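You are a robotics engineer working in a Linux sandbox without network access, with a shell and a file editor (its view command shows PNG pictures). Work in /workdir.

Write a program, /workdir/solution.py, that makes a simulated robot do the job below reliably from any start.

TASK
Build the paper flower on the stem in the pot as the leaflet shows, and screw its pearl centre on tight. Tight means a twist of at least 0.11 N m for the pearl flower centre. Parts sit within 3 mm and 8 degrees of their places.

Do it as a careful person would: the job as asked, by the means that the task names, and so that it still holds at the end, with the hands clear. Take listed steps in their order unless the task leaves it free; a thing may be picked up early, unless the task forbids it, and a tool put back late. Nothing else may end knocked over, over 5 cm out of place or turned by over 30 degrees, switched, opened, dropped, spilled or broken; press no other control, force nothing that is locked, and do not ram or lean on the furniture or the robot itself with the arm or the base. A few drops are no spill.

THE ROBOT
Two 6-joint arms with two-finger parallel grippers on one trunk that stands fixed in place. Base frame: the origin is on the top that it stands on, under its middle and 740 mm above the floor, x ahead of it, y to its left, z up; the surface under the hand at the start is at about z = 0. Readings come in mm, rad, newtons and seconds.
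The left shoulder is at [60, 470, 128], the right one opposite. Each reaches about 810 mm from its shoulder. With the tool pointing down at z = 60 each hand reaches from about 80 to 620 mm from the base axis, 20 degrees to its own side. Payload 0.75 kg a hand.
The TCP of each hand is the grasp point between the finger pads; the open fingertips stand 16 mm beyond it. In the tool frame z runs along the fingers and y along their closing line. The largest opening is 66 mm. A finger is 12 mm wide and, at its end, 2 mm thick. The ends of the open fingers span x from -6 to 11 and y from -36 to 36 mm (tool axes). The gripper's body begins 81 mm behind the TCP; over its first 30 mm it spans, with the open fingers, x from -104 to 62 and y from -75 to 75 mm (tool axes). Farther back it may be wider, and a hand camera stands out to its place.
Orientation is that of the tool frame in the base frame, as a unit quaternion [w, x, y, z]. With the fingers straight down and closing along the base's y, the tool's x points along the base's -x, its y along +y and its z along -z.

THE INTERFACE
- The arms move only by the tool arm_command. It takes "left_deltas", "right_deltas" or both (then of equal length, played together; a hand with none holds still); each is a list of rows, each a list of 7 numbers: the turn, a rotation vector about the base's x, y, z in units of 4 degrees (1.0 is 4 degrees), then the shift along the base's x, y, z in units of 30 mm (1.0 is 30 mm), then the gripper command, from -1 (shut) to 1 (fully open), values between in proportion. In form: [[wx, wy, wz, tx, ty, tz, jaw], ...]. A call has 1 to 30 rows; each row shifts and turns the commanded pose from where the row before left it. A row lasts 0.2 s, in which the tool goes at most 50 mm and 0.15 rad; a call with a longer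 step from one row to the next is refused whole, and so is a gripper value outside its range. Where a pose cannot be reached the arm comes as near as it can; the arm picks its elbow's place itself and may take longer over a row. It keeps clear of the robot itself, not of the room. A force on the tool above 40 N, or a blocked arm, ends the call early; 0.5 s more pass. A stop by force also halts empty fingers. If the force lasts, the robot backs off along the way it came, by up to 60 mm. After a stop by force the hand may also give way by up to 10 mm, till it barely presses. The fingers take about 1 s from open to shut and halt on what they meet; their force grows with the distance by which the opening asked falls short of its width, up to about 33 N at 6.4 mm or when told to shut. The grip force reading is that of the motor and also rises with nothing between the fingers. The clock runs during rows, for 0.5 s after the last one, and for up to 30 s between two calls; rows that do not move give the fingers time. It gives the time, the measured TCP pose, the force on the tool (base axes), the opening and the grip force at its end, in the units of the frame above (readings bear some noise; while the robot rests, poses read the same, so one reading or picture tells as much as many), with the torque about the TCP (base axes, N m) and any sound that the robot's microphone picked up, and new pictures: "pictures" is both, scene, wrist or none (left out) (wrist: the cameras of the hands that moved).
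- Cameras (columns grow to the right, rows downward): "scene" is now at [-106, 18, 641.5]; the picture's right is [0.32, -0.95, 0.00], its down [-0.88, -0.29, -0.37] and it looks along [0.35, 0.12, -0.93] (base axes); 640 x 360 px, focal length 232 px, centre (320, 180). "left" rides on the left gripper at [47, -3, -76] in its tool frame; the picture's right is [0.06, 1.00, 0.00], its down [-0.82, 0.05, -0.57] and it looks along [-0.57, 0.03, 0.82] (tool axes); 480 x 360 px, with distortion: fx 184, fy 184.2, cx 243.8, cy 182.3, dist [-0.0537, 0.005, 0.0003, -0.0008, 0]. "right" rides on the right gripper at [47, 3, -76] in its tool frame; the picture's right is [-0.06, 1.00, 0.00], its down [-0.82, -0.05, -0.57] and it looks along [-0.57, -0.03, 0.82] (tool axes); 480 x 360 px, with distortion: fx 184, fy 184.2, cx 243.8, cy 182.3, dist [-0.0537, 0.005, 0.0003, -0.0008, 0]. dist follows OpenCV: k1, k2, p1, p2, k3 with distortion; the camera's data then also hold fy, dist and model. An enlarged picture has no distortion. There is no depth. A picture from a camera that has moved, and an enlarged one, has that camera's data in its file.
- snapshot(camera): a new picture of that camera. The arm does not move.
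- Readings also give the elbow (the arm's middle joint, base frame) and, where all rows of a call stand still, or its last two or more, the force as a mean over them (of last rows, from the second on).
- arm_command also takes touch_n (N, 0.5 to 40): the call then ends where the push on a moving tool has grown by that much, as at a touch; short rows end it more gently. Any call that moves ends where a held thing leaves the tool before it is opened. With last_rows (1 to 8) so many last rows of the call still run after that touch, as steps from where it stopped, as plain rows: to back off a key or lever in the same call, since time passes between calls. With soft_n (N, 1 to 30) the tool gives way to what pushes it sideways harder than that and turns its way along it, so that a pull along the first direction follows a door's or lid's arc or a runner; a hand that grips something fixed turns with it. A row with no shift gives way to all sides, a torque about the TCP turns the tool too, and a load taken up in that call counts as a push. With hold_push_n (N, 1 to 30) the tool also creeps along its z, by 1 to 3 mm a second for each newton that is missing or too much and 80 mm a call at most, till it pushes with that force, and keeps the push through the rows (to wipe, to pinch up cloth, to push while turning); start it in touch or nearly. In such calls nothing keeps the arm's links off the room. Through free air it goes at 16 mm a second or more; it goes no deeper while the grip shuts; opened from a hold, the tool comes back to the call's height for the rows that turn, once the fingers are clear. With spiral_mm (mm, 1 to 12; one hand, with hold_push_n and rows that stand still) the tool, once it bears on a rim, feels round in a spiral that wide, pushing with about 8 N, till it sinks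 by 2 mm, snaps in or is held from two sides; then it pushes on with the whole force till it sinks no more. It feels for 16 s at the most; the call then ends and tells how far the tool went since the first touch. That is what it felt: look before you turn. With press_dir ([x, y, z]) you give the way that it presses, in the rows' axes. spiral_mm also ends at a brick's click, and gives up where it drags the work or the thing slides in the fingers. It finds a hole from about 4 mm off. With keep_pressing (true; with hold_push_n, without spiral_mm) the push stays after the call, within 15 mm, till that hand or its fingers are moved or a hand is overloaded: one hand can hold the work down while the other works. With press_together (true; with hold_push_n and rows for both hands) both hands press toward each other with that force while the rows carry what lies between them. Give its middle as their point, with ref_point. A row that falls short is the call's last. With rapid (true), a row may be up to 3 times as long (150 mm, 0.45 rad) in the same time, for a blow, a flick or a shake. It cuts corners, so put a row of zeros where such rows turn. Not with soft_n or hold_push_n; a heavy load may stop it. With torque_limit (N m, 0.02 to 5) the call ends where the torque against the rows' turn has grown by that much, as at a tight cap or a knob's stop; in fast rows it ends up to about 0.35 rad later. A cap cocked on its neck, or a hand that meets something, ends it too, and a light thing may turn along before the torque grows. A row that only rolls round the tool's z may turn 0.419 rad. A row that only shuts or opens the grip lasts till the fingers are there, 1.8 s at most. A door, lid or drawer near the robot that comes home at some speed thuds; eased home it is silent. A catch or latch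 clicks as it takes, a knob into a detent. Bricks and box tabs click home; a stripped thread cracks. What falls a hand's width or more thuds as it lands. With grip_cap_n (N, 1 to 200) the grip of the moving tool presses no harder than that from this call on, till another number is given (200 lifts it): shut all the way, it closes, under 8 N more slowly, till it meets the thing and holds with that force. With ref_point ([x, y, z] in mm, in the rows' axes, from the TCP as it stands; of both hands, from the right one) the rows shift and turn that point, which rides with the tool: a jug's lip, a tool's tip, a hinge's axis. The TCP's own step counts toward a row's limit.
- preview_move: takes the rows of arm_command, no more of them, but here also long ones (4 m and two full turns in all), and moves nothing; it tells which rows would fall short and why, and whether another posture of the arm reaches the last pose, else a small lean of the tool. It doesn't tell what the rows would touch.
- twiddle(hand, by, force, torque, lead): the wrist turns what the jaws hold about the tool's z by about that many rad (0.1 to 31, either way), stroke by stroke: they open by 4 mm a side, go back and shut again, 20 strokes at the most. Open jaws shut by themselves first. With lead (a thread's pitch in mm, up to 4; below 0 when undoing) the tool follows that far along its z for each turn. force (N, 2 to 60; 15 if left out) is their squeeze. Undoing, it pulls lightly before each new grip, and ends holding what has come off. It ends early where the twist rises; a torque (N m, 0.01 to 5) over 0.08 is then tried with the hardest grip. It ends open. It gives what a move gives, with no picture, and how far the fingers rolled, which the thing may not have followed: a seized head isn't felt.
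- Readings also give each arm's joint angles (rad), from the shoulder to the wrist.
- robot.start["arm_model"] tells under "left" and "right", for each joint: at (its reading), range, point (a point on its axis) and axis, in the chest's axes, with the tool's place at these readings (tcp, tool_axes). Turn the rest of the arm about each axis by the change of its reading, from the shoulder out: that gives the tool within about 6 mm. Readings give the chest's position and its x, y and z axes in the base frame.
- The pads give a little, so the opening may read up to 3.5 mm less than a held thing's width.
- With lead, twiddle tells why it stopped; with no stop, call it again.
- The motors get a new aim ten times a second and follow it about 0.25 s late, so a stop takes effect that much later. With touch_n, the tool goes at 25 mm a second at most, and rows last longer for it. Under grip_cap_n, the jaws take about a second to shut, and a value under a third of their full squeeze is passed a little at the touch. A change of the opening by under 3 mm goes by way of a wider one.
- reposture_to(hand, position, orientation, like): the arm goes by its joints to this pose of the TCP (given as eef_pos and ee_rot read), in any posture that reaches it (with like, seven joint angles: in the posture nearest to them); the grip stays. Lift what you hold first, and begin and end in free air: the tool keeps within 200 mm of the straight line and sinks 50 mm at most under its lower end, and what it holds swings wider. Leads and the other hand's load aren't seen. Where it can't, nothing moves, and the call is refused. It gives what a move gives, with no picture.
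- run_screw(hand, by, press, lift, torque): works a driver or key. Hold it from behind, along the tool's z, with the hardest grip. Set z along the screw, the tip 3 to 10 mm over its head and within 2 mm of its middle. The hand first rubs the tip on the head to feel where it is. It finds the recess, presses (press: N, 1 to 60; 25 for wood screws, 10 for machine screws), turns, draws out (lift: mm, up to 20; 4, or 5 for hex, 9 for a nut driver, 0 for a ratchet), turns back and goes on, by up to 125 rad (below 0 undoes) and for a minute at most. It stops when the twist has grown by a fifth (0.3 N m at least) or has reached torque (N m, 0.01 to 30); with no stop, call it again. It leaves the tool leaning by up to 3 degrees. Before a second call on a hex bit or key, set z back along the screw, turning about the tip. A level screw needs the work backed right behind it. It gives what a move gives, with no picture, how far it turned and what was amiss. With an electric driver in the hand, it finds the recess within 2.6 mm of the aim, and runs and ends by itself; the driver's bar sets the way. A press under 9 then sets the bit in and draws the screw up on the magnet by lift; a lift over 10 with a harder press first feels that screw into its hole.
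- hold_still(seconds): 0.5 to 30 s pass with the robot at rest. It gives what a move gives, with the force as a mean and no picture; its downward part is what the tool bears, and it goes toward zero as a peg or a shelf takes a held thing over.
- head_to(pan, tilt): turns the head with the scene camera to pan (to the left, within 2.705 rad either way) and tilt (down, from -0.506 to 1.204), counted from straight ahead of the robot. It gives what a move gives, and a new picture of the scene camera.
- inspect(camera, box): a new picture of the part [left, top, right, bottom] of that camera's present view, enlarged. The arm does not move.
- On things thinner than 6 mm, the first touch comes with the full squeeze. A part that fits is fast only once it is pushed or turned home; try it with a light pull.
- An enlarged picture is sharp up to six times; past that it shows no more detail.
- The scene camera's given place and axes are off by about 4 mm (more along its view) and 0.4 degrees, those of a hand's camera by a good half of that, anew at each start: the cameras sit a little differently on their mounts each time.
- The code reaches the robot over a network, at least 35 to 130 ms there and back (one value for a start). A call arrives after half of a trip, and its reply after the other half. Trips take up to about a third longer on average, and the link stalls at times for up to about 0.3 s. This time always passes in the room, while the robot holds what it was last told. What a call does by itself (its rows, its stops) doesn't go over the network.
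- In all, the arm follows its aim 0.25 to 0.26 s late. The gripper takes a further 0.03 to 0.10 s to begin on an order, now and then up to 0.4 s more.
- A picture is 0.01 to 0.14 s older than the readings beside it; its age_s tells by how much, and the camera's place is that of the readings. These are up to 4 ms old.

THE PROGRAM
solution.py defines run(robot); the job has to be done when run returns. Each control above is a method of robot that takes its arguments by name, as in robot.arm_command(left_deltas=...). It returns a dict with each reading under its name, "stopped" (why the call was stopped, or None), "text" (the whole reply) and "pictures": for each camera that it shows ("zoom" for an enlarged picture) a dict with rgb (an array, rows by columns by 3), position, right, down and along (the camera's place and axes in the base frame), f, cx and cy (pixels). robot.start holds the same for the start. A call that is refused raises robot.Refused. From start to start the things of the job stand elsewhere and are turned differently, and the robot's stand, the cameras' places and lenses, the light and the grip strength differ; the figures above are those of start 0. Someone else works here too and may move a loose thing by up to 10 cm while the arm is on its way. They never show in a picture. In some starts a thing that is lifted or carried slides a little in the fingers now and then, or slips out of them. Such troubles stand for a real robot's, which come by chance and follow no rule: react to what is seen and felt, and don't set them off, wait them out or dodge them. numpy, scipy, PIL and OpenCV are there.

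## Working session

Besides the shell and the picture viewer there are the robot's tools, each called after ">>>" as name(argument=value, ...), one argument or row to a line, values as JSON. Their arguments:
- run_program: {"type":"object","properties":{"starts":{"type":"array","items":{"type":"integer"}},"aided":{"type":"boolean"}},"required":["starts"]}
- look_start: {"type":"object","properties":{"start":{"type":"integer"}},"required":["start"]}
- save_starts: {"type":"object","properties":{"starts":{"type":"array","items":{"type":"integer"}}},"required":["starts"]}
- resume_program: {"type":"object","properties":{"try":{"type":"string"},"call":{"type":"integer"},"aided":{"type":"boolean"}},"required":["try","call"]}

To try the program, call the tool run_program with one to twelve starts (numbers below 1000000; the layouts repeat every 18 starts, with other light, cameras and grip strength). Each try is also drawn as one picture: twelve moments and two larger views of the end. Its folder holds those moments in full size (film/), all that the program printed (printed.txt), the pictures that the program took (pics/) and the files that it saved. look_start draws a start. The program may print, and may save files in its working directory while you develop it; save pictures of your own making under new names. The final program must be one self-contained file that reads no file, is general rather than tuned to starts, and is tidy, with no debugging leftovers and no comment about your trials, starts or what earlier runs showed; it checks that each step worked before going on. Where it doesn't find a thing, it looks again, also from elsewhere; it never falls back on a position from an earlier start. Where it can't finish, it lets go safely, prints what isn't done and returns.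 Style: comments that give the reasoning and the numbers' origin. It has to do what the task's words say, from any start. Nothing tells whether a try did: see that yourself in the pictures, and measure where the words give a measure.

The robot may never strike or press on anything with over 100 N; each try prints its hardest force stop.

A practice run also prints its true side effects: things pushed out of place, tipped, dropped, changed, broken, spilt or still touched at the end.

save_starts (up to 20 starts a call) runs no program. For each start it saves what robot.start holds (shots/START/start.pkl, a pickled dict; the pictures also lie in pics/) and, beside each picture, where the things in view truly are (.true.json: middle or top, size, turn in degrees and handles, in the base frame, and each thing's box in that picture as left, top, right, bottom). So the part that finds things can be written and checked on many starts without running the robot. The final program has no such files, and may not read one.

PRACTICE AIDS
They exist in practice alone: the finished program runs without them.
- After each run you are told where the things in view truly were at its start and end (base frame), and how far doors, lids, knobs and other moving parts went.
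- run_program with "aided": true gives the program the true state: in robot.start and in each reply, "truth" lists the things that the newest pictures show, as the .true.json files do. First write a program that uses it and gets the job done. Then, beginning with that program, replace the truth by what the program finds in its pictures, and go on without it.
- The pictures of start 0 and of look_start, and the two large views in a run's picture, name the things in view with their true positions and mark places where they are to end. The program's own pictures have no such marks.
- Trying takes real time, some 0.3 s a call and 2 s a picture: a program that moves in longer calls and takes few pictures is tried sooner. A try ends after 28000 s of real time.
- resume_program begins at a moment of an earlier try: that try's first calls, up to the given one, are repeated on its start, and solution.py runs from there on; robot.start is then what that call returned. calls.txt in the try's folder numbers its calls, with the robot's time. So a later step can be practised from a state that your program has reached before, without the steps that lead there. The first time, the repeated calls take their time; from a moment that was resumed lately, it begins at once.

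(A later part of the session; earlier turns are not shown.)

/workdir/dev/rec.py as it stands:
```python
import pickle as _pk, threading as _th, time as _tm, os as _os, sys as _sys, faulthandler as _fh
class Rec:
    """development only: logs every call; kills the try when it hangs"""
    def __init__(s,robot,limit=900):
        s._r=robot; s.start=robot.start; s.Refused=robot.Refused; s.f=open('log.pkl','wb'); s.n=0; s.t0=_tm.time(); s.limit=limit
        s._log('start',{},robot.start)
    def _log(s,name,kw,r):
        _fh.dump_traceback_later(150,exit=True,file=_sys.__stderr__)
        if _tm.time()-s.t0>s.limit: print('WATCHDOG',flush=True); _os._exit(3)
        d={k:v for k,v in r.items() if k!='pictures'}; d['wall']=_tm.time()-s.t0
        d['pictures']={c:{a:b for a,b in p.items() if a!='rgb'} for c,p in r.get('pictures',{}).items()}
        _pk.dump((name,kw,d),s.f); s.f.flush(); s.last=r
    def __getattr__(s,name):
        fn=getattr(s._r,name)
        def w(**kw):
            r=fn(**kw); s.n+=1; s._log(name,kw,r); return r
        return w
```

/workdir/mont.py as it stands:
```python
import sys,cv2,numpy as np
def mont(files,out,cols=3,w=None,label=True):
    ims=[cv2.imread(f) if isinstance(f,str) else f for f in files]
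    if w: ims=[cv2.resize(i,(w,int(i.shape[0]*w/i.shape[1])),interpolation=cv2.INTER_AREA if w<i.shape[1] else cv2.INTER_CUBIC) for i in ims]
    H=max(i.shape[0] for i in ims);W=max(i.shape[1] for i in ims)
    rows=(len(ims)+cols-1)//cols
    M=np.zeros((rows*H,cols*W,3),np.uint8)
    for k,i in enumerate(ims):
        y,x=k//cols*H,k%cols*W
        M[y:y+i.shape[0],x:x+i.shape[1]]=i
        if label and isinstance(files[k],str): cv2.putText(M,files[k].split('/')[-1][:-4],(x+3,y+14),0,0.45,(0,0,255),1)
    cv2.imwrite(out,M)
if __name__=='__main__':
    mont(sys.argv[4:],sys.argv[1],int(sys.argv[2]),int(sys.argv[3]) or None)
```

View /workdir/runs/068_start89/film.png

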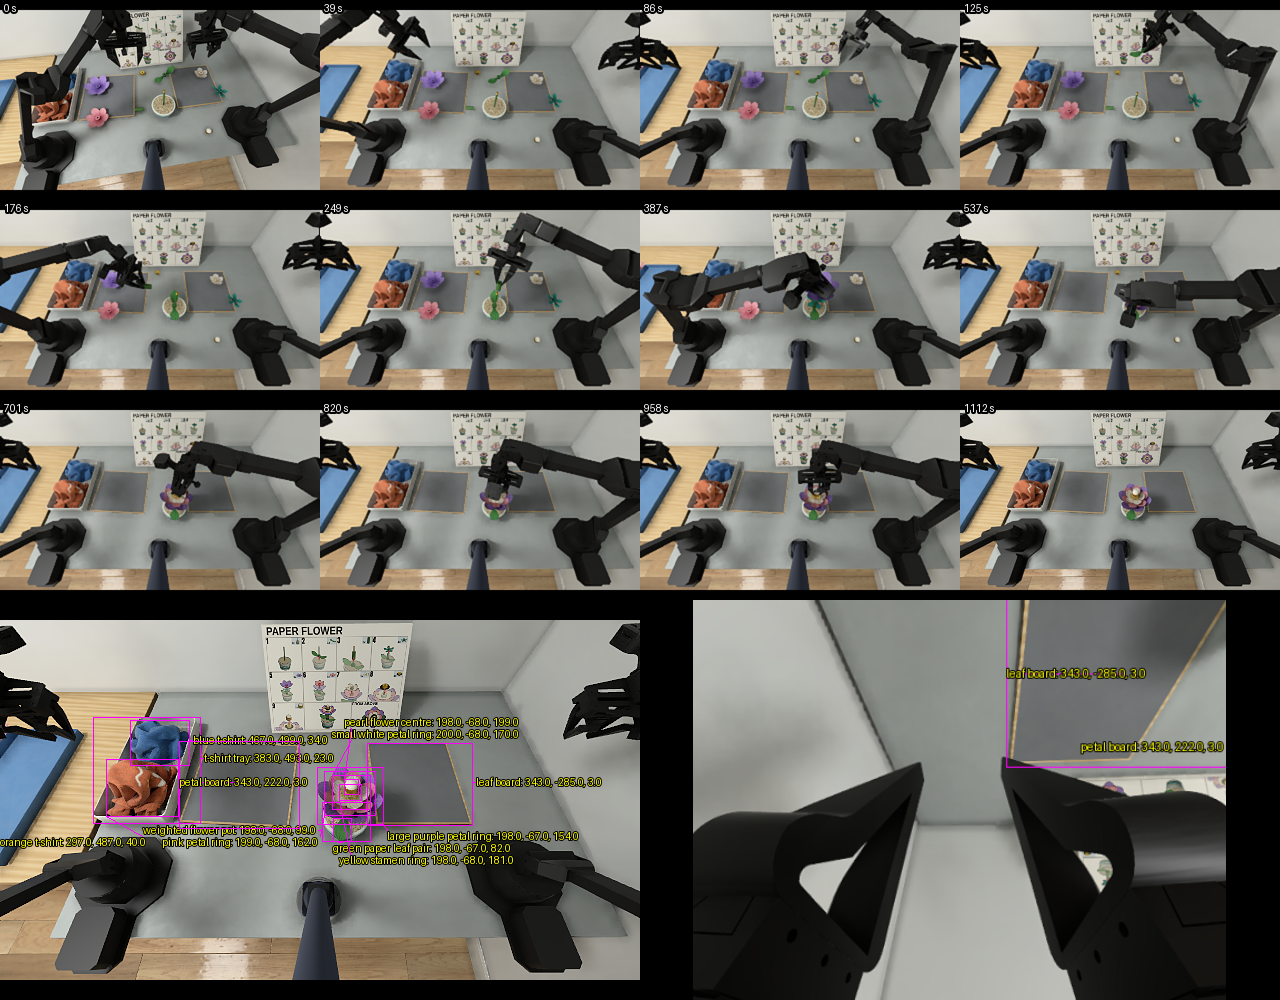

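```bash
cd /workdir && cat src/60_job.py src/80_job.py
```

```text
# ------------------------------------------------------------------------------------------------
# Taking parts up and setting them down
# ------------------------------------------------------------------------------------------------

PINCH = np.array([2.5, 0, 16])  # the point of the fingers' ends through which a held part's axis runs
HEADINGS = np.arange(60) * 6 * DEG  # 6 degrees divide the symmetry of every part
HOVER = STEM_TOP + 30  # parts are carried at this height, above all that can be moved
CRAMPED = 190.0  # within this distance of the stem, the flower may be in a hand's way

Grip = namedtuple("Grip", "arm hold")  # hold: the part's pose in tool axes


def hold_of(part, lean, spin):
    """The part's pose in the hand. With a lean of 26 degrees the hand's camera looks down its hole."""
    low_corner = {SLEEVE: 28.0, PEARL: 3.0}.get(part, 1.0)  # a hub is held all the way down to its petals
    pinch = PINCH if lean else FINGERTIPS  # held straight, the part lies on the axis of the last joint
    return shift(*pinch) @ turn(1, np.pi - lean) @ turn(2, spin) @ shift(z=-low_corner - 4.5 * abs(np.sin(lean)))


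def holds_of(part, lean):
    """All holds with that lean. The pearl is taken by two of its flats."""
    return hold_of(part, lean, HEADINGS[::5] if part is PEARL else HEADINGS)


def tool_round(part, pose, grip, height=0.0):
    """The tool's pose at that height over its grip on the part, or as near to that as the robot allows."""
    tool = shift(z=height) @ pose @ inverse(grip.hold)
    return shift(*grip.arm.way_out(tool, 2 * part.radius)) @ tool


def best_of(choices, trouble):
    """Of tuples that begin with a merit, the rest of the best."""
    merit, *choice = max(choices, key=lambda choice: choice[0], default=[NO_WAY])
    if merit < NO_WAY / 2:
        raise Setback(trouble)
    return choice


def merits(arm, tools, part, ignore):
    """Millimetres of clearance up to 25, and up to 10 more for room in the joints; under 4 mm will not do.
    Each mishap in a like posture takes up to 10 off, so that the next attempt is made another way."""
    q = arm.joints_for(tools)
    gap = arm.clearance(q, 2 * (part.radius + EASE), NO_LOAD, (*HANDS, *ignore), False)
    merit = np.minimum(gap, 25) + 25 * np.minimum(arm.reserve(q), 0.4) - abs(q[..., 5]) / 2
    mishaps = sum(np.exp(-2 * norm(q - posture, axis=-1)) for posture in arm.mishaps)
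    return np.where(gap > 4, merit - 10 * mishaps, NO_WAY)


class Handling:
    """Both arms and the cameras, at work on loose parts."""

    def __init__(self, robot):
        self.calibration, self.room = Calibration(robot.start), Room()
        self.arms = [Arm(robot, hand, self.calibration, self.room) for hand in HANDS]
        self.eyes = Eyes(robot, self.calibration, self.room)
        self.survey = Survey(self.eyes, self.calibration, self.room)

    def withdraw(self):
        """Let go of all but a part that is being carried, and clear the head's view."""
        for arm in self.arms:
            if arm.held and (arm.held in self.survey.stack or not arm.grips):
                arm.rest()
                arm.release()
            arm.rise(STEM_TOP + 70)
        self.survey.stand_back()

    def bench_merits(self, arm, part, tools):
        """How well the hand can come down to these poses, with both fingertips level and above the bench."""
        ignore = (part, FLOWER[1]) if self.survey.places[part][2] > SOIL_TOP else (part,)  # and what it lies on
        merit = np.min([merits(arm, shift(z=z) @ tools, part, ignore) for z in (0, 30, 70)], 0)
        opening = 2 * (part.radius + EASE)
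        corners = apply(tools, tip_corners(opening))
        too_low = np.maximum(self.calibration.floor(corners, 1.0) - corners[..., 2], 0).max(-1)
        return merit - 5 * too_low - norm(arm.way_out(tools, opening), axis=-1) - 20 * abs(tools[..., 2, 1])

    def reach(self, part, pose, grip, views=()):
        """Bring the open fingers round the part, and give its pose. There are two looks on the way down,
        at the angle of the grasp, so that what errors are left cancel."""
        arm, hold = grip
        arm.opening = FULL_OPENING
        above = max(STEM_TOP - seat_of(part), 32) if part in self.survey.stack else 70
        arm.travel(arm.joints_for(tool_round(part, pose, grip, above)))
        for height, radius in ((22, part.span + 20), (4 * isinstance(part, Ring), 30)):
            view = self.eyes.zoom_on(arm.hand, apply(pose, part.middle), radius)
            views = (view, *views)
            if part is PEARL and tilt_of(pose) < FALLEN:
                near = fit = sight_pearl(view, pose, 12)
            else:
                near = recognise(view, part, [pose], 12, [0.03, 0.03, 0.1, 3, 3, 3])
                fit = fit_outline(views, part, near.pose, LOOSE)
            if (near.quality + fit.quality) / 2 < SURE:
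                raise Setback(f"the {part.name} is not where it was")
            spin = yaw_of(inverse(pose) @ fit.pose)  # as far as the part looks the same, the hand need not follow that
            pose = fit.pose @ turn(2, wrap(spin, 2 * np.pi / part.fold) - spin)
            arm.opening = min(part.breadth(hold) + 2 * EASE + height, FULL_OPENING)
            arm.glide(tool_round(part, pose, grip, height), 4 + height / 3)
        return pose

    def grasp(self, part, pose, grip):
        """Go the last millimetres, as far as a touch of 3 N lets the fingers sink, and shut them."""
        arm, tool = grip.arm, tool_round(part, pose, grip)
        target = apply(tool, PINCH)
        miss = apply(arm.tool, PINCH) - target
        if norm(miss[:2]) > 4 or miss[2] < -3:
            arm.glide(tool, 4)
        for _ in range(2):  # steering a leaning hand also lifts it a little
            arm.feed(PINCH, target + UP, 3)
            arm.settle(PINCH, target, 0.8)
        hold = inverse(arm.tool) @ pose
        hold[1, 3] -= apply(hold, part.middle)[1]  # the fingers centre it
        arm.held, arm.hold = part, hold
        arm.set_opening(0)
        arm.check_grip()

    def pick(self, part, sighting, grip):
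        """Take a loose part, and lift it to the height at which it is carried."""
        pose = self.reach(part, sighting.pose, grip, [sighting.view])
        if isinstance(part, Ring):  # next to the hub, its petals let the fingers go deepest
            grip.arm.set_opening(part.breadth(grip.hold) + 4)
        self.grasp(part, pose, grip)
        del self.room.things[part]
        self.survey.handled.add(part)
        grip.arm.rise(HOVER)
        grip.arm.check_grip()

    def free_spots(self, part, arm, hold):
        """Upright poses on even ground, well away from the flower and in the head's sight, with their merits.
        The best lie 400 mm from the shoulder that is nearer to the pot."""
        spots = np.array(list(itertools.product(range(130, 500, 40), range(-400, 400, 40), [0.0])))
        spots[:, 2] = self.calibration.floor(spots, 20)
        even = spots[:, 2] == self.calibration.floor(spots, -20)
        spots = spots[even & (norm(spots - self.survey.pot, axis=1) > CRAMPED)]
        to_head = unit(self.eyes.wide["scene"].eye - spots)
        sight_lines = spots[:, None] + to_head[:, None] * np.arange(0, 300, 30)[:, None]
        spots = spots[self.room.gap(np.insert(sight_lines, 3, part.span, -1), (part, *HANDS)) > 20]
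        poses = (shift(*spots.T)[:, None] @ turn(2, HEADINGS[::5])).reshape(-1, 4, 4)
        if hold[2, 2] > -0.25:
            # Taken upside down, it can only be turned past its edge, and left to topple from there.
            # Taken square from the side, it can only be laid down again.
            height, lean = (part.span + 9, 115 * DEG) if hold[2, 2] > 0.5 else (part.radius, np.pi)
            poses = poses @ shift(z=height) @ turn(1, lean) @ shift(*-apply(hold, part.middle)) @ hold
        shoulder = min((other.chain.shoulder for other in self.arms), key=lambda point: norm(point - self.survey.pot))
        detour = abs(norm(poses[:, :3, 3] - shoulder, axis=1) - 400)
        return zip(self.bench_merits(arm, part, poses @ inverse(hold)) - detour / 20, poses)

    def put_down(self, arm):
        """Lower the held part onto a free spot till it touches, and let it go."""
        part = arm.held
        pose, = best_of(self.free_spots(part, arm, arm.hold), f"there is no room to put the {part.name} down")
        tool = pose @ inverse(arm.hold)
        arm.travel(arm.joints_for(shift(z=50) @ tool))
        arm.glide(shift(z=10) @ tool, 6)
        arm.feed(PINCH, apply(tool, PINCH) - UP, 3)
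        arm.release()
        self.survey.note_part(part, pose)
        arm.rise(120)

    def bench_grips(self, part, pose):
        """Ways (merit, grip, the part's pose) to take a part so that it can be stood up. One that lies on its side is
        taken with the fingertips below its middle and the hand leaning halfway or, as a last resort, from above.
        The sleeve may stand on either end."""
        fallen, upturned = tilt_of(pose) > FALLEN, tilt_of(pose) > np.pi - FALLEN
        poses = [pose, pose @ shift(z=part.height) @ turn(0, np.pi)] if fallen and part is SLEEVE else [pose]
        leans = (-132, -135, -138) if upturned else (-90, -60, -45, -30, 35, 48) if fallen else range(-54, 43, 6)
        for arm, lean, either in itertools.product(self.arms, leans, poses):
            holds = shift(z=-5 * fallen) @ holds_of(part, lean * DEG)
            if part.breadth(holds[0]) < FULL_OPENING - EASE:
                merit = self.bench_merits(arm, part, either @ inverse(holds))
                yield merit.max() - 60 * (lean == -90), Grip(arm, holds[merit.argmax()]), either

    def set_aside(self, part, sighting):
        """Stand a part upright in a free spot."""
        choices = [(merit + max((spot[0] for spot in self.free_spots(part, *grip)), default=NO_WAY), grip, pose)
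                   for merit, grip, pose in self.bench_grips(part, sighting.pose) if merit > NO_WAY / 2]
        grip, pose = best_of(choices, f"no hand can take the {part.name} as it lies")
        self.pick(part, sighting._replace(pose=pose), grip)
        self.put_down(grip.arm)
        self.survey.stand_back()

    def make_room(self, ring):
        """Set aside the parts that no hand could well get at once this wide ring is on the stem."""
        survey = self.survey
        for part in PARTS[PARTS.index(ring) + 1:]:
            if part in survey.places and norm(survey.places[part] - survey.pot) < CRAMPED:
                sighting, best = survey.find_part(part), []
                for coming in ([ring], []):
                    survey.note_pot(survey.pot, coming)
                    best.append(max((way[0] for way in self.bench_grips(part, sighting.pose)), default=NO_WAY))
                if best[0] < min(best[1] - 3, 20):
                    self.set_aside(part, sighting)

    def insist(self, arm, sighting):
        """A held part that does not show as it should is put down before it falls."""
        part = arm.held
        if sighting.quality < SURE:
            arm.rise(HOVER + 30)
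            self.put_down(arm)
            raise Setback(f"the {part.name} has shifted in the fingers")

    def sight_held(self, arm):
        """The part's pose in the hand as it is now: it may have slid."""
        arm.rest()
        arm.check_grip()
        part, pose = arm.held, arm.tool @ arm.hold
        view = self.eyes.zoom_on(arm.hand, apply(pose, UP * part.height), part.radius + (8 if part is PEARL else 5))
        hub = sight_pearl(view, pose, 8) if part is PEARL else sight_hub(view, part, pose)
        self.insist(arm, hub)
        arm.hold = inverse(arm.tool) @ hub.pose
        return hub

    def sight_petals(self, arm):
        """A held ring may also have turned in the fingers, or tipped."""
        pose = arm.tool @ arm.hold
        view = self.eyes.zoom_on(arm.hand, pose[:3, 3], arm.held.span + 10)
        guesses = list(pose @ turn(2, np.arange(-21, 22, 3) * DEG))
        petals = recognise(view, Covered(arm.held), guesses, 2, [0.01, 0.01, 0.2, 0.3, 0.3, 1])
        self.insist(arm, petals)
        arm.hold = arm.hold @ turn(2, yaw_of(inverse(pose) @ petals.pose))


# ------------------------------------------------------------------------------------------------
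# Putting parts on the stem
# ------------------------------------------------------------------------------------------------

# Turn of each ring's first petal from the first leaf, as the leaflet's steps and its view from above show.
TURNS = {CALYX: 59 * DEG, PURPLE: 30 * DEG, PINK: 0.0, WHITE: 0.0}
LEANS = np.array([26, 32, 18, 38]) * DEG  # of the hand against a held part's axis, best first
SLEEVE_LEANS = np.array([26, 29, 23]) * DEG  # beyond these, the camera does not see through its long hole
PEARL_LEANS = np.array([0, -10, -18, -26, -34, -42]) * DEG  # the farther the pot, the more the hand has to lean


class Threading(Handling):
    """Each part is aimed by the camera of the hand that holds it, so the errors of the readings drop out."""

    def __init__(self, robot):
        super().__init__(robot)
        self.offsets = {hand: np.zeros(3) for hand in HANDS}  # where each hand saw the stem, less where the head did

    def stem_for(self, arm):
        """The foot of the stem's axis, as this hand has to aim for it."""
        return self.survey.pot + self.offsets[arm.hand]

    def yaws_for(self, part):
        """All the ways in which the part may be turned on the stem."""
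        if part in TURNS:
            return self.survey.leaf_yaw + TURNS[part] + np.arange(part.fold) * 2 * np.pi / part.fold
        return HEADINGS[::2]

    def tool_for(self, arm, yaw, z):
        """The tool's pose with its part on the stem's axis."""
        return shift(*self.stem_for(arm) + UP * z) @ turn(2, yaw) @ inverse(arm.hold)

    def stem_merits(self, arm, part, holds):
        """For each hold and each yaw that the leaflet allows, how well the arm can thread the part."""
        tools = shift(*self.stem_for(arm)) @ turn(2, self.yaws_for(part)) @ inverse(holds)[..., None, :, :]
        heights = (HOVER, seat_of(part) + 10)
        return np.min([merits(arm, shift(z=z) @ tools, part, (*FLOWER, part)) for z in heights], 0)

    def choose_grip(self, part, pose, least):
        """The best grip for both picking a part up and threading it; None if it lacks the least merit."""
        choices = []
        leans, cost = {PEARL: (PEARL_LEANS, 20), SLEEVE: (SLEEVE_LEANS, 100)}.get(part, (LEANS, 50))
        for arm, lean in itertools.product(self.arms, leans):
            holds = holds_of(part, lean)
            merit = self.bench_merits(arm, part, pose @ inverse(holds)) + self.stem_merits(arm, part, holds).max(1)
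            choices.append((merit.max() - cost * abs(lean - leans[0]), Grip(arm, holds[merit.argmax()])))
        merit, grip = max(choices, key=lambda choice: choice[0])
        return grip if merit > least and tilt_of(pose) < FALLEN else None

    def fetch(self, part):
        """The arm that holds the part, picking it up if need be. If it lies awkwardly, it is first set aside."""
        for arm in self.arms:
            if arm.held is part:
                return arm
        for least_merit in (30, 0, 0):
            sighting = self.survey.find_part(part)
            grip = self.choose_grip(part, sighting.pose, least_merit)
            if grip:
                self.pick(part, sighting, grip)
                return grip.arm
            self.set_aside(part, sighting)
        raise Setback(f"no hand can take the {part.name} to the stem")

    def bring_to_stem(self, arm):
        """Carry the held part over the stem. Gives the yaw at which it is to go on."""
        yaw, = best_of(zip(self.stem_merits(arm, arm.held, arm.hold), self.yaws_for(arm.held)),
                       f"the {arm.hand} hand does not reach the stem with this hold")
        arm.travel(arm.joints_for(self.tool_for(arm, yaw, HOVER)))
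        arm.check_grip()
        return yaw

    def thread_on(self, arm, yaw):
        """Aim through the hole at the stem's end, and feed the part onto it."""
        part = arm.held
        self.sight_held(arm)
        if part in TURNS:
            self.sight_petals(arm)
        for _ in range(4):
            arm.glide(self.tool_for(arm, yaw, STEM_TOP + 8), 4)
            for tolerance in (1.0, 0.6):
                hub = self.sight_held(arm)
                foot = sight_tip(hub.view, part, hub.pose, self.survey.thread, self.stem_for(arm))
                if foot is None:
                    raise Setback(f"the stem does not show through the {part.name}")
                self.offsets[arm.hand][:2] = (foot - self.survey.pot)[:2]
                arm.settle(arm.hold[:3, 3], foot, tolerance)
            if arm.feed(arm.hold[:3, 3], foot + UP * (STEM_TOP - 9), 7):
                return
        raise Setback(f"the {part.name} does not go onto the stem")

    def let_down(self, arm, yaw):
        """Lead the part down to its seat, or as far as the stem's end stays clear of the hand's camera."""
        lowest = STEM_TOP + 15 - norm(arm.hold[:3, 3] - self.calibration.mount(arm.hand)[:3, 3])
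        height = max(seat_of(arm.held) + 2, lowest)
        arm.glide(self.tool_for(arm, yaw, height), 6)
        arm.feed(arm.hold[:3, 3], self.stem_for(arm) + UP * (height + 2), 3)  # a ring that falls far would spin
        arm.release()

    def misturn(self, part, pose):
        """How far a ring on the stem is turned from what the leaflet shows."""
        return wrap(yaw_of(pose) - self.yaws_for(part)[0], 2 * np.pi / part.fold)

    def align(self, part, pose):
        """Take the topmost ring again, and turn it as the leaflet shows. It is held high on its hub:
        fingers that press on its petals would drag the rings below it round."""
        goal, choices = pose @ turn(2, -self.misturn(part, pose)), []
        poses = np.array([pose, goal, shift(z=HOVER - seat_of(part)) @ pose])[:, None]
        for arm, lean in itertools.product(self.arms, LEANS):
            holds = holds_of(part, lean) @ shift(z=-5)
            merit = merits(arm, poses @ inverse(holds), part, FLOWER).min(0)
            choices.append((merit.max() - 50 * abs(lean - LEANS[0]), Grip(arm, holds[merit.argmax()])))
        grip, = best_of(choices, f"no hand can turn the {part.name}")
        pose = self.reach(part, pose, grip)
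        self.offsets[grip.arm.hand][:2] = (pose[:3, 3] - self.survey.pot)[:2]
        self.grasp(part, upright(part, pose), grip)
        self.let_down(grip.arm, yaw_of(goal))

    def sight_stem_end(self, arm, yaw):
        """The pearl has no hole to look through, so the hand looks past it on either side."""
        foot, views = self.stem_for(arm), []
        over = arm.joints_for(self.tool_for(arm, yaw, HOVER))
        for swing in (-0.05, 0.05):  # only the turret moves, so the two places are known well
            arm.free_move([over + np.eye(6)[0] * swing])
            arm.rest()
            views.append(self.eyes.zoom_on(arm.hand, foot + Thread.middle, 18))
        hub = triangulate(views, foot + UP * seat_of(PEARL), STAMENS.radius - 0.3, 9)  # the middle of its chamfer
        above = hub.pose[:3, 3] + UP * 11.8  # so far the stem stands out beyond that
        tip = triangulate(views, above, STEM_FLAT, 1.5)
        if hub.quality < 0.35 or max(hub.quality, tip.quality) < SURE:
            raise Setback("the stem's end is not where it was")
        self.offsets[arm.hand] = (tip.pose[:3, 3] if tip.quality > SURE else above) - UP * STEM_TOP - self.survey.pot

    def start_pearl(self, arm, yaw):
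        """In its hole, the stem's end goes 4 mm deep before the thread begins."""
        for _ in range(4):
            self.sight_stem_end(arm, yaw)
            self.sight_held(arm)
            arm.glide(self.tool_for(arm, yaw, STEM_TOP + 20))
            arm.glide(self.tool_for(arm, yaw, STEM_TOP + 7), 4)
            arm.settle(arm.hold[:3, 3], self.stem_for(arm), 0.5)
            arm.feed(arm.hold[:3, 3], self.stem_for(arm) + UP * (STEM_TOP - 7), 5)
            if (arm.tool @ arm.hold)[2, 3] - self.stem_for(arm)[2] < STEM_TOP - 2.2:
                return
            arm.glide(self.tool_for(arm, yaw, HOVER))
        raise Setback("the pearl does not go onto the stem")


# ------------------------------------------------------------------------------------------------
# The job
# ------------------------------------------------------------------------------------------------

ALLOWED_TURN = 8 * DEG  # by the task
MISTURN = 4.5 * DEG  # more is corrected; the rest is left for the camera's error and the drag of tightening
ATTEMPTS = 9  # at each step


class Job(Screwing):
    """The leaflet's steps, with their checks and second attempts."""

    def __init__(self, robot):
        super().__init__(robot)
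        self.troubles = (Setback, robot.Refused, np.linalg.LinAlgError)
        self.tight = False

    def square_up(self):
        """See that the topmost part is in its place. A ring that is turned wrongly is turned right."""
        part = self.survey.stack[-1]
        for last_look in (False, False, True):
            self.withdraw()
            pose = self.survey.check_stack()
            if last_look or part not in TURNS or abs(self.misturn(part, pose)) < MISTURN:
                break
            self.empty_hands()
            self.align(part, pose)

    def put_on(self, part):
        """One step of the leaflet. It can be begun again from wherever a setback has left it."""
        survey = self.survey
        for missing in PARTS[len(survey.stack):PARTS.index(part)]:
            self.put_on(missing)
        if part not in survey.stack:
            if part in survey.handled and CALYX in survey.stack:
                self.fetch(part)
                self.square_up()  # a dropped part may brush the flower as it falls, and as it is lifted again
            arm = self.fetch(part)
            yaw = self.bring_to_stem(arm)
            if part is PEARL:
                self.start_pearl(arm, yaw)
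                survey.stack.append(part)
                # The thread has to take hold before the fingers let go.
                angle = room_to_turn(arm, arm.tool, (arm.tool @ arm.hold)[:3, 3])
                self.drive(arm, self.stroke_path(arm, angle, RUN_DOWN))
            else:
                self.thread_on(arm, yaw)
                survey.stack.append(part)
                self.let_down(arm, yaw)
        self.square_up()
        if part is PEARL:
            met = self.screw_on()
            print(f"The wrist felt a twist of at least {met.twist:.2f} N m on the pearl, "
                  f"and the pot turned along by {met.follow / DEG:.0f} degrees.")
            self.tight = True

    def empty_hands(self):
        self.withdraw()
        for arm in self.arms:
            if arm.held:
                self.put_down(arm)
                self.survey.stand_back()

    def persist(self, step, *arguments):
        """After a setback, look at everything anew and try again; every second time with a fresh grip."""
        for attempt in range(ATTEMPTS):
            try:
                if attempt:
                    self.withdraw()
                    if self.survey.pot is not None:
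                        self.survey.take_stock()
                    if attempt % 2 == 0:
                        self.empty_hands()
                return step(*arguments)
            except self.troubles as trouble:
                print(f"Setback: {trouble}.")
                for arm in self.arms:
                    arm.mishaps.append(arm.q)
        raise Setback(f"{ATTEMPTS} attempts have failed")

    def build(self):
        self.persist(self.survey.calibrate)
        self.persist(self.survey.take_stock)
        for part in PARTS:
            if part in (LEAVES, PURPLE):
                self.persist(self.make_room, part)
            self.persist(self.put_on, part)
        self.persist(self.withdraw)

    def flaws(self):
        """A last look at the finished flower: tightening drags the rings round a little. The calyx is hidden by now."""
        self.survey.check_stack()
        for ring in (PURPLE, PINK, WHITE):
            sighting = self.survey.examine("scene", ring, self.survey.pot)
            if sighting and abs(self.misturn(ring, sighting.pose)) > ALLOWED_TURN:
                yield f"the {ring.name} is turned by {self.misturn(ring, sighting.pose) / DEG:.0f} degrees"

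    def give_up(self):
        for part in PARTS[len(self.survey.stack):]:
            print(f"Not done: the {part.name} is not on the stem.")
        if not self.tight:
            print("Not done: the pearl is not screwed tight.")
        for _ in range(3):
            try:
                return self.empty_hands()
            except self.troubles as trouble:
                print(f"The hands are not clear yet: {trouble}.")


def run(robot):
    job = Job(robot)
    try:
        job.build()
        flaws = "; ".join(job.flaws())
        print(f"Not done: {flaws}." if flaws else "Done: all eight parts are on the stem, and the pearl is tight.")
    except job.troubles as trouble:
        print(f"Giving up: {trouble}.")
        job.give_up()
```

```bash
cd /workdir && P=runs/068_start89/pics; ./py mont.py m_89.png 5 300 $(for n in 405 408 411 424 425 426 427 428 429 430 431 433 436 456 460; do ls $P/${n}_*.png; done)
```

```text
ls: cannot access 'runs/068_start89/pics/405_*.png': No such file or directory
ls: cannot access 'runs/068_start89/pics/408_*.png': No such file or directory
ls: cannot access 'runs/068_start89/pics/411_*.png': No such file or directory
ls: cannot access 'runs/068_start89/pics/424_*.png': No such file or directory
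ls: cannot access 'runs/068_start89/pics/426_*.png': No such file or directory
ls: cannot access 'runs/068_start89/pics/427_*.png': No such file or directory
ls: cannot access 'runs/068_start89/pics/428_*.png': No such file or directory
ls: cannot access 'runs/068_start89/pics/429_*.png': No such file or directory
ls: cannot access 'runs/068_start89/pics/430_*.png': No such file or directory
ls: cannot access 'runs/068_start89/pics/431_*.png': No such file or directory
ls: cannot access 'runs/068_start89/pics/433_*.png': No such file or directory
ls: cannot access 'runs/068_start89/pics/436_*.png': No such file or directory
ls: cannot access 'runs/068_start89/pics/456_*.png': No such file or directory
ls: cannot access 'runs/068_start89/pics/460_*.png': No such file or directory
```

View /workdir/m_89.png

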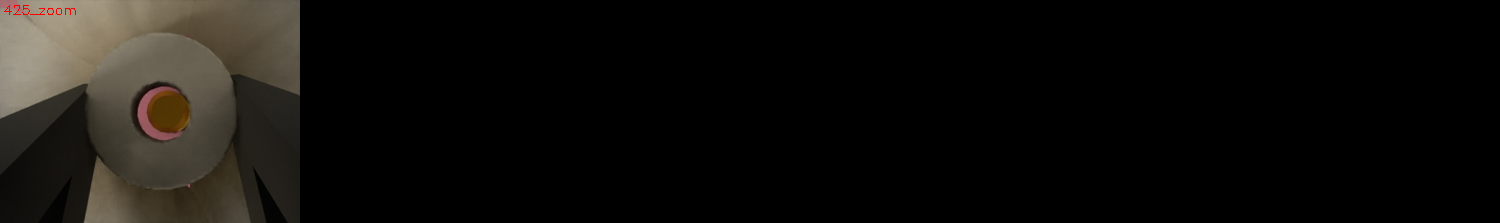

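```bash
cd /workdir && P=runs/068_start89/pics; L=$(ls $P/*.png | awk -F'[/_]' '{n=$(NF-1)+0; if(n>=448 && n<=512) print}'); echo $L | wc -w; ./py mont.py m_89.png 6 260 $L
```

```text
16
```

View /workdir/m_89.png

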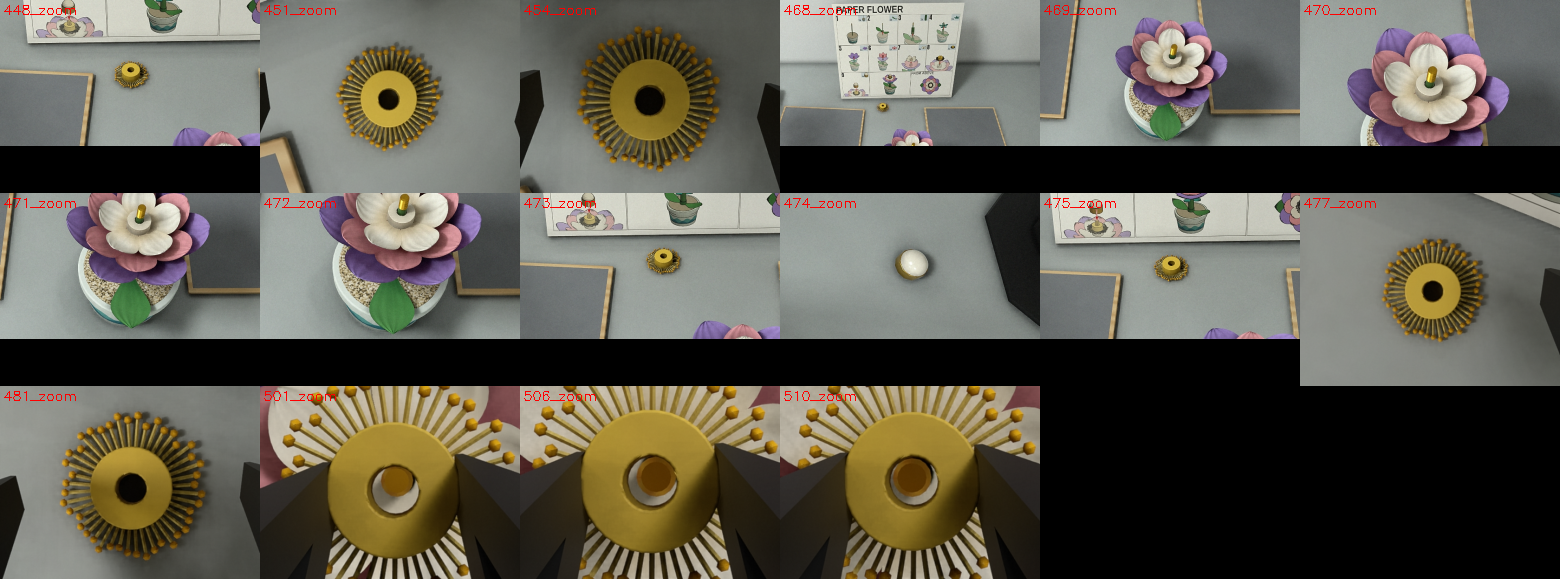

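```bash
cd /workdir && cat src/30_motion.py | sed -n 150,403p
```

```text
        gap = np.minimum(self.room.gap(balls, (self.hand, *ignore)), (low[..., 2] - low[..., 3]).min(-1) - BOARD_TOP)
        for k in range(3):
            apart = norm(body[..., :-3, :3] - balls[..., k:k + 1, :3], axis=-1) - body[..., :-3, 3]
            gap = np.minimum(gap, 3 * (apart.min(-1) - balls[..., k, 3]))  # known well, so it counts threefold
        return gap

    def clearance(self, q, *conditions):
        """The same, but far below 0 for a posture that is out of reach."""
        return np.where(self.reserve(q) > 0, self.gap(q, *conditions), NO_WAY)

    def follow(self, path, leave=()):
        """Play joint waypoints, one a row. A joint that is to turn is aimed at the edge of its dead band,
        any other at the middle, where it stays put. The joints listed in leave keep their aims."""
        held, sense, aims = self.q.copy(), np.zeros(6), [self.aim]
        for q in np.clip(path, *(self.chain.limits + [0.015, -0.015]).T):
            turning = (abs(q - held) > 0.001) | ((q - held) * sense > 0)
            sense = np.where(turning, np.sign(q - held), sense)
            held = np.where(turning, q, held)
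            low, high = self.dead_band(held)
            aim = held - (low + high) / 2 + sense * (high - low) / 2
            aim[list(leave)] = self.aim[list(leave)]
            aims += list(self.spaced(aims[-1], aim, 48, 0.145))  # a row may be 50 mm and 0.15 rad long
        return self.play(aims[1:] + aims[-1:])  # the arm needs a row more to get there

    def rest(self):
        """Take the pull off all joints, so that the arm does not creep on."""
        self.follow([self.q])

    def play(self, aims):
        """Send the motors through these aims. Tells why they were stopped on the way, if they were."""
        for first in range(0, len(aims), 30):
            part = np.array([self.aim, *aims[first:first + 30]])
            poses = self.chain.forward(part)
            rows = np.c_[rotvec(poses[1:] @ inverse(poses[:-1])) / (4 * DEG), np.diff(poses[:, :3, 3], axis=0) / 30,
                         np.full(len(part) - 1, 2 * self.opening / FULL_OPENING - 1)]
            reply = self.robot.arm_command(**{self.hand + "_deltas": rows.tolist()})
            self.note(reply)
            self.aim = part[-1]
            if reply["stopped"] or "as far as the arm can" in reply["text"]:
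                self.lose_aim()
                if norm((self.tool[:3, 3] - self.chain.shoulder)[:2]) < self.berth + 30:
                    self.berth += 2  # stopped next to its foot: keep farther off from now on
                return reply["stopped"] or "it cannot go that far"
        return None

    def lose_aim(self):
        """The robot has set the aim by itself, to where the arm was."""
        self.aim, self.aim_weight = self.q - np.clip(0, *self.dead_band(self.q)), 0.3

    def mend_aim(self, before):
        """After a free move, each joint that turned shows where the motors are really aiming. Stick-slip scatters
        that by 4 mrad, so it is averaged: over few moves where the arm is nearly straight, since there
        a millimetre's drift of the aim is worth 10 mrad at the elbow."""
        low, high = self.dead_band(self.q)
        lag, turned = self.q - self.aim, self.q - before
        expected = np.where(turned > 0.003, low, np.where(turned < -0.003, high, np.clip(lag, low, high)))
        memory = 3 if self.q[2] - self.chain.crank < 0.9 else 15
        self.aim_weight = min(self.aim_weight + 1, memory) if abs(lag - expected).max() < 0.05 else 1.3
        self.aim = self.aim + (lag - expected) / self.aim_weight

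    def spaced(self, start, end, stride, angle):
        """Waypoints after start, so close that the tool moves by stride (mm) and angle at most."""
        poses = self.chain.forward(np.linspace(start, end, 9))
        need = max(norm(np.diff(poses[:, :3, 3], axis=0), axis=1).max() / stride,
                   norm(rotvec(poses[1:] @ inverse(poses[:-1])), axis=1).max() / angle,
                   abs(end - start).max() / 8 / 0.15)
        return np.linspace(start, end, int(need * 8) + 2)[1:]

    def free_move(self, path):
        """Follow a path on which nothing should be met."""
        before = self.q if len(path) < 3 else path[-3]
        stop = self.follow(path)
        if stop:
            raise Setback(f"the {self.hand} arm was stopped: {stop}")
        self.mend_aim(before if len(path) < 3 else before + self.q - path[-1])

    def glide(self, tool, stride=12.0):
        """Move the tool on a straight line, by stride (mm) a row."""
        start = self.tool
        count = int(max(norm((tool - start)[:3, 3]) / stride, norm(rotvec(tool @ inverse(start))) / 0.08)) + 1
        path = self.joints_for(np.array([between(start, tool, (k + 1) / count) for k in range(count)]))
        if self.reserve(path).min() < min(self.reserve(self.q), 0) - 0.12:
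            raise Setback(f"the {self.hand} arm cannot reach that far")
        self.free_move(path)
        self.rest()

    def way_up(self, height, aside):
        """Waypoints that lift the tool to that height, or as far as it stays clear, going aside in the first 36 mm.
        Where the arm is too short for that, the hand tips back as the shoulder lifts it."""
        lifts = np.arange(0, max(height - self.tool[2, 3], 1), 12.0)
        moves, path = np.outer(lifts, UP) + np.outer(np.minimum(lifts / 36, 1), aside), [self.q]
        for q, step in zip(self.joints_for(shift(*moves[1:].T) @ self.tool), np.diff(moves, axis=0)):
            reaches = self.reserve(q) > min(self.reserve(path[-1]), 0)
            path.append(q if reaches else path[-1] + self.steer(FINGERTIPS, path[-1], step))
        over_stem = norm(self.tool[:2, 3] - self.room.stem) < 40
        gaps = self.gap(np.array(path), ignore=FLOWER if over_stem else (), floor=False)
        # It has to draw away from what it touches at first, and to keep 4 mm from all else.
        least = np.minimum(gaps[0] + lifts / 6, np.clip(gaps[0], 0, 8)) - 4
        return np.array(path)[np.logical_and.accumulate(gaps >= least)][1:]

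    def rise(self, height):
        """Straight up if that is free, else out from under the flower."""
        away = unit(np.r_[self.tool[:2, 3] - self.room.stem, 0])
        asides = (apply(turn(2, angle), away) * distance for distance in range(0, 81, 16) for angle in (0, -0.8, 0.8))
        path = max((self.way_up(height, aside) for aside in asides), key=len)
        if len(path):
            self.free_move(path)

    def rates(self, point, q):
        """How fast a point of the tool moves with each joint (mm per rad)."""
        places = apply(self.calibration.true_tool(self.hand, q + np.eye(7, 6) * 1e-3), point)
        return (places[:6] - places[6]) * 1e3

    @property
    def strain(self):
        """How far each joint's aim lies beyond what friction accounts for: it presses on something."""
        low, high = self.dead_band(self.q)
        return self.aim - np.clip(self.aim, self.q - high, self.q - low)

    def steer(self, point, q, step):
        """Turns of the joints that move a point of the tool by that step. The shoulder sets its height. The two
        light wrist joints steer it: they stick least, and on their short lever a slip counts least."""
        turns = np.zeros(6)
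        turns[[1, 3, 4]] = np.linalg.solve(self.rates(point, q)[[1, 3, 4]].T, step)
        return turns

    def nudge(self, point, step):
        """Move a point of the tool a little or, where it is held back, press that much harder."""
        turns = self.strain + self.steer(point, self.q, step)
        turns[1] *= step[2] != 0
        self.follow([self.q + turns], leave=(0, 2, 5))

    def settle(self, point, target, tolerance):
        """Bring a point of the tool over the target."""
        for _ in range(8):
            miss = (target - apply(self.tool, point)) * [1, 1, 0]
            if norm(miss) < tolerance:
                break
            self.nudge(point, 0.8 * miss)

    def feed(self, point, target, force):
        """Lower a point of the tool to the target in small steps, steering it back onto the plumb line each time:
        on a chamfer the soft wrist would swerve and jam. Gives up at about that force (N).
        Tells whether it got there."""
        stalls = 0
        for _ in range(40):
            miss = target - apply(self.tool, point)
            stalled = -self.strain[1] * STIFFNESS[1] / self.rates(point, self.q)[1, 2] > force
            stalls += stalled
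            if miss[2] > -0.5 or stalls > 3:
                break
            self.nudge(point, np.r_[np.clip(miss[:2], -1.5, 1.5), -0.1 if stalled else max(miss[2], -2)])
        return miss[2] > -0.5

    def route(self, goal):
        """Corners of a clear way through joint space: direct, or by one or two postures in between."""
        ends = np.array([self.q, goal])
        margins = np.minimum(self.gap(ends) - 2, 20)
        places = self.chain.forward(ends)[:, :3, 3]

        def clear(a, b):
            # 20 mm are kept, except next to an end that itself has less.
            path = np.linspace(a, b, 28, axis=-2)
            away = norm(self.chain.forward(path)[..., None, :3, 3] - places, axis=-1)
            return (self.gap(path) > np.minimum((margins + away / 6).min(-1), 20)).all(-1)

        def length(a, b):
            return norm((a - b) * [3, 3, 2, 1, 1, 0.7], axis=-1)

        if clear(*ends):
            return [goal]
        random = np.random.default_rng(0)
        vias = (self.q + (goal - self.q) * random.uniform(-0.1, 1.1, (1500, 6)) + random.uniform(0.1, 1, (1500, 1))
                * random.normal([0, -0.4, 0, 0, 0, 0], [0.3, 0.3, 0.4, 0.3, 0.4, 0.3], (1500, 6)))
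        vias = vias[self.clearance(vias) > 20]
        vias = vias[np.argsort(length(self.q, vias) + length(vias, goal))]
        firsts, seconds = [], []
        for batch in np.array_split(vias, 30):
            there, back = clear(self.q, batch), clear(batch, goal)
            if (there & back).any():
                return [batch[there & back][0], goal]
            firsts, seconds = firsts + list(batch[there][:2]), seconds + list(batch[back][:2])
            if len(firsts) > 5 and len(seconds) > 5:
                pairs = np.array(list(itertools.product(firsts[-6:], seconds[-6:])))
                pairs = pairs[clear(pairs[:, 0], pairs[:, 1])]
                if len(pairs):
                    return [*pairs[0], goal]
        raise Setback(f"no clear way for the {self.hand} arm")

    def travel(self, goal):
        """Go to a posture by a clear way."""
        for _ in range(3):
            corners = [self.q] + self.route(goal)
            path = np.concatenate([self.spaced(a, b, 35, 0.125) for a, b in zip(corners, corners[1:])])
            self.free_move(path)
            if abs(self.q - goal).max() < 0.03:
                return
        raise Setback(f"the {self.hand} arm does not get to its goal")

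    def park(self):
        """Up and out to its own side, where the arm hides nothing from the head. A load stays over the bench."""
        goal = self.chain.solve(shift(250, (300 if self.held else 480) * self.side, 300) @ turn(1, 165 * DEG))
        if abs(self.q - goal).max() > 0.1:
            self.travel(goal)

    def set_opening(self, opening):
        self.opening = opening
        rows = [[0.0] * 6 + [2 * opening / FULL_OPENING - 1]] * 2
        self.note(self.robot.arm_command(**{self.hand + "_deltas": rows}))

    def release(self):
        self.set_opening(self.held.breadth(self.hold) + 2 * EASE)
        self.held = None

    @property
    def grips(self):
        return -4.5 < self.width - self.held.breadth(self.hold) < 2.5  # the pads give by up to 3.5 mm

    def check_grip(self):
        if not self.grips:
            raise Setback(f"the {self.held.name} is not in the fingers")


class Eyes:
    """Takes pictures."""

    def __init__(self, robot, calibration, room):
        self.robot, self.calibration, self.room = robot, calibration, room
        self.wide = {camera: View(picture, camera, calibration) for camera, picture in robot.start["pictures"].items()}

    def turn_head(self, pan, tilt):
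        picture = self.robot.head_to(pan=pan, tilt=tilt)["pictures"]["scene"]
        self.wide["scene"] = View(picture, "scene", self.calibration)
        return self.wide["scene"]

    def snapshot(self, camera):
        self.wide[camera] = View(self.robot.snapshot(camera=camera)["pictures"][camera], camera, self.calibration)
        return self.wide[camera]

    def zoom(self, camera, points):
        """An enlarged picture that holds these points."""
        wide = self.wide[camera]
        if camera == "scene":
            pose = self.calibration.camera_poses([wide])[0]
        else:
            pose = self.room.arms[camera].tool @ self.calibration.mount(camera)
        pixels = np.clip(wide.project(points, pose), 0, wide.size)
        size = wide.size * np.clip((np.ptp(pixels, axis=0) / wide.size).max(), 1 / 6, 0.95)  # sharp up to six times
        corner = np.clip((pixels.min(0) + pixels.max(0) - size) / 2, 0, wide.size - size)
        box = np.round(np.r_[corner, corner + size]).astype(int).tolist()
        return View(self.robot.inspect(camera=camera, box=box)["pictures"]["zoom"], camera, self.calibration)

    def zoom_on(self, camera, centre, radius):
        return self.zoom(camera, centre + np.r_[circle(radius, 0, 12), [UP * radius, -UP * radius]])
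```

```bash
cd /workdir && grep -l "stamen ring is not in the fingers" runs/*/printed.txt; echo; grep -h "Setback" runs/0[4-6]*/printed.txt | sed 's/^.*Setback/Setback/' | cut -c1-90 | sort | uniq -c | sort -rn | head -30; grep -n "STAMENS" src/*.py; cat b.sh
```

```text
runs/049_start59/printed.txt
runs/060_start78/printed.txt
runs/068_start89/printed.txt

     19 Setback: dropped on purpose.
     10 Setback: no hand can take the leaf pair as it lies.
      6 Setback: no hand can take the sleeve as it lies.
      5 Setback: no hand can take the calyx on the stem.
      4 Setback: the sleeve has shifted in the fingers.
      4 Setback: the purple ring is not where it was.
      4 Setback: the purple ring has shifted in the fingers.
      3 Setback: the stamen ring is not in the fingers.
      3 Setback: no clear way for the right arm.
      3 Setback(f"the {self.hand} arm was stopped: {stop}")
      2 Setback: the stem does not show through the white ring.
      2 Setback: the stem does not show through the purple ring.
      2 Setback: the stamen ring is not where it was.
      2 Setback: the sleeve is not where it was.
      2 Setback: the pearl is not where it was.
      1 Setback: the white ring is not where it was.
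      1 Setback: the stem does not show through the sleeve.
      1 Setback: the stem does not show through the pink ring.
      1 Setback: the stamen ring has shifted in the fingers.
      1 Setback: the right arm was stopped: stopped in row 8 (right hand): the held thing left the
      1 Setback: the right arm cannot reach that far.
      1 Setback: the purple ring is nowhere to be seen
      1 Setback: the pink ring is not where it was.
      1 Setback: the left arm was stopped: stopped in row 30 (left hand): the held thing left the 
      1 Setback: the left arm was stopped: stopped in row 29 (left hand): the held thing left the 
      1 Setback: the left arm was stopped: stopped in row 18 (left hand): the held thing left the 
      1 Setback: the left arm was stopped: stopped in row 16 (left hand): the held thing left the 
      1 Setback: the leaf pair is nowhere to be seen.
      1 Setback: the leaf pair is not where it was
      1 Setback: the calyx is not where it was.
src/40_shapes.py:220:STAMENS = Ring("stamen ring", (44, 0.75), 12, [(21.2, 5.7, 3.3), (21.8, 2.9, 3.3), (22, 0, 3.3)])
src/40_shapes.py:222:PARTS = (LEAVES, SLEEVE, CALYX, PURPLE, PINK, WHITE, STAMENS, PEARL)  # the leaflet's steps 2 to 9
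src/50_survey.py:201:        if STAMENS not in self.stack:
src/60_job.py:348:        hub = triangulate(views, foot + UP * seat_of(PEARL), STAMENS.radius - 0.3, 9)  # the middle of its chamfer
#!/bin/bash
cd /workdir; cat dev/rec.py src/*.py dev/trace.py dev/$1.py > solution.py; python -m py_compile solution.py; date
```

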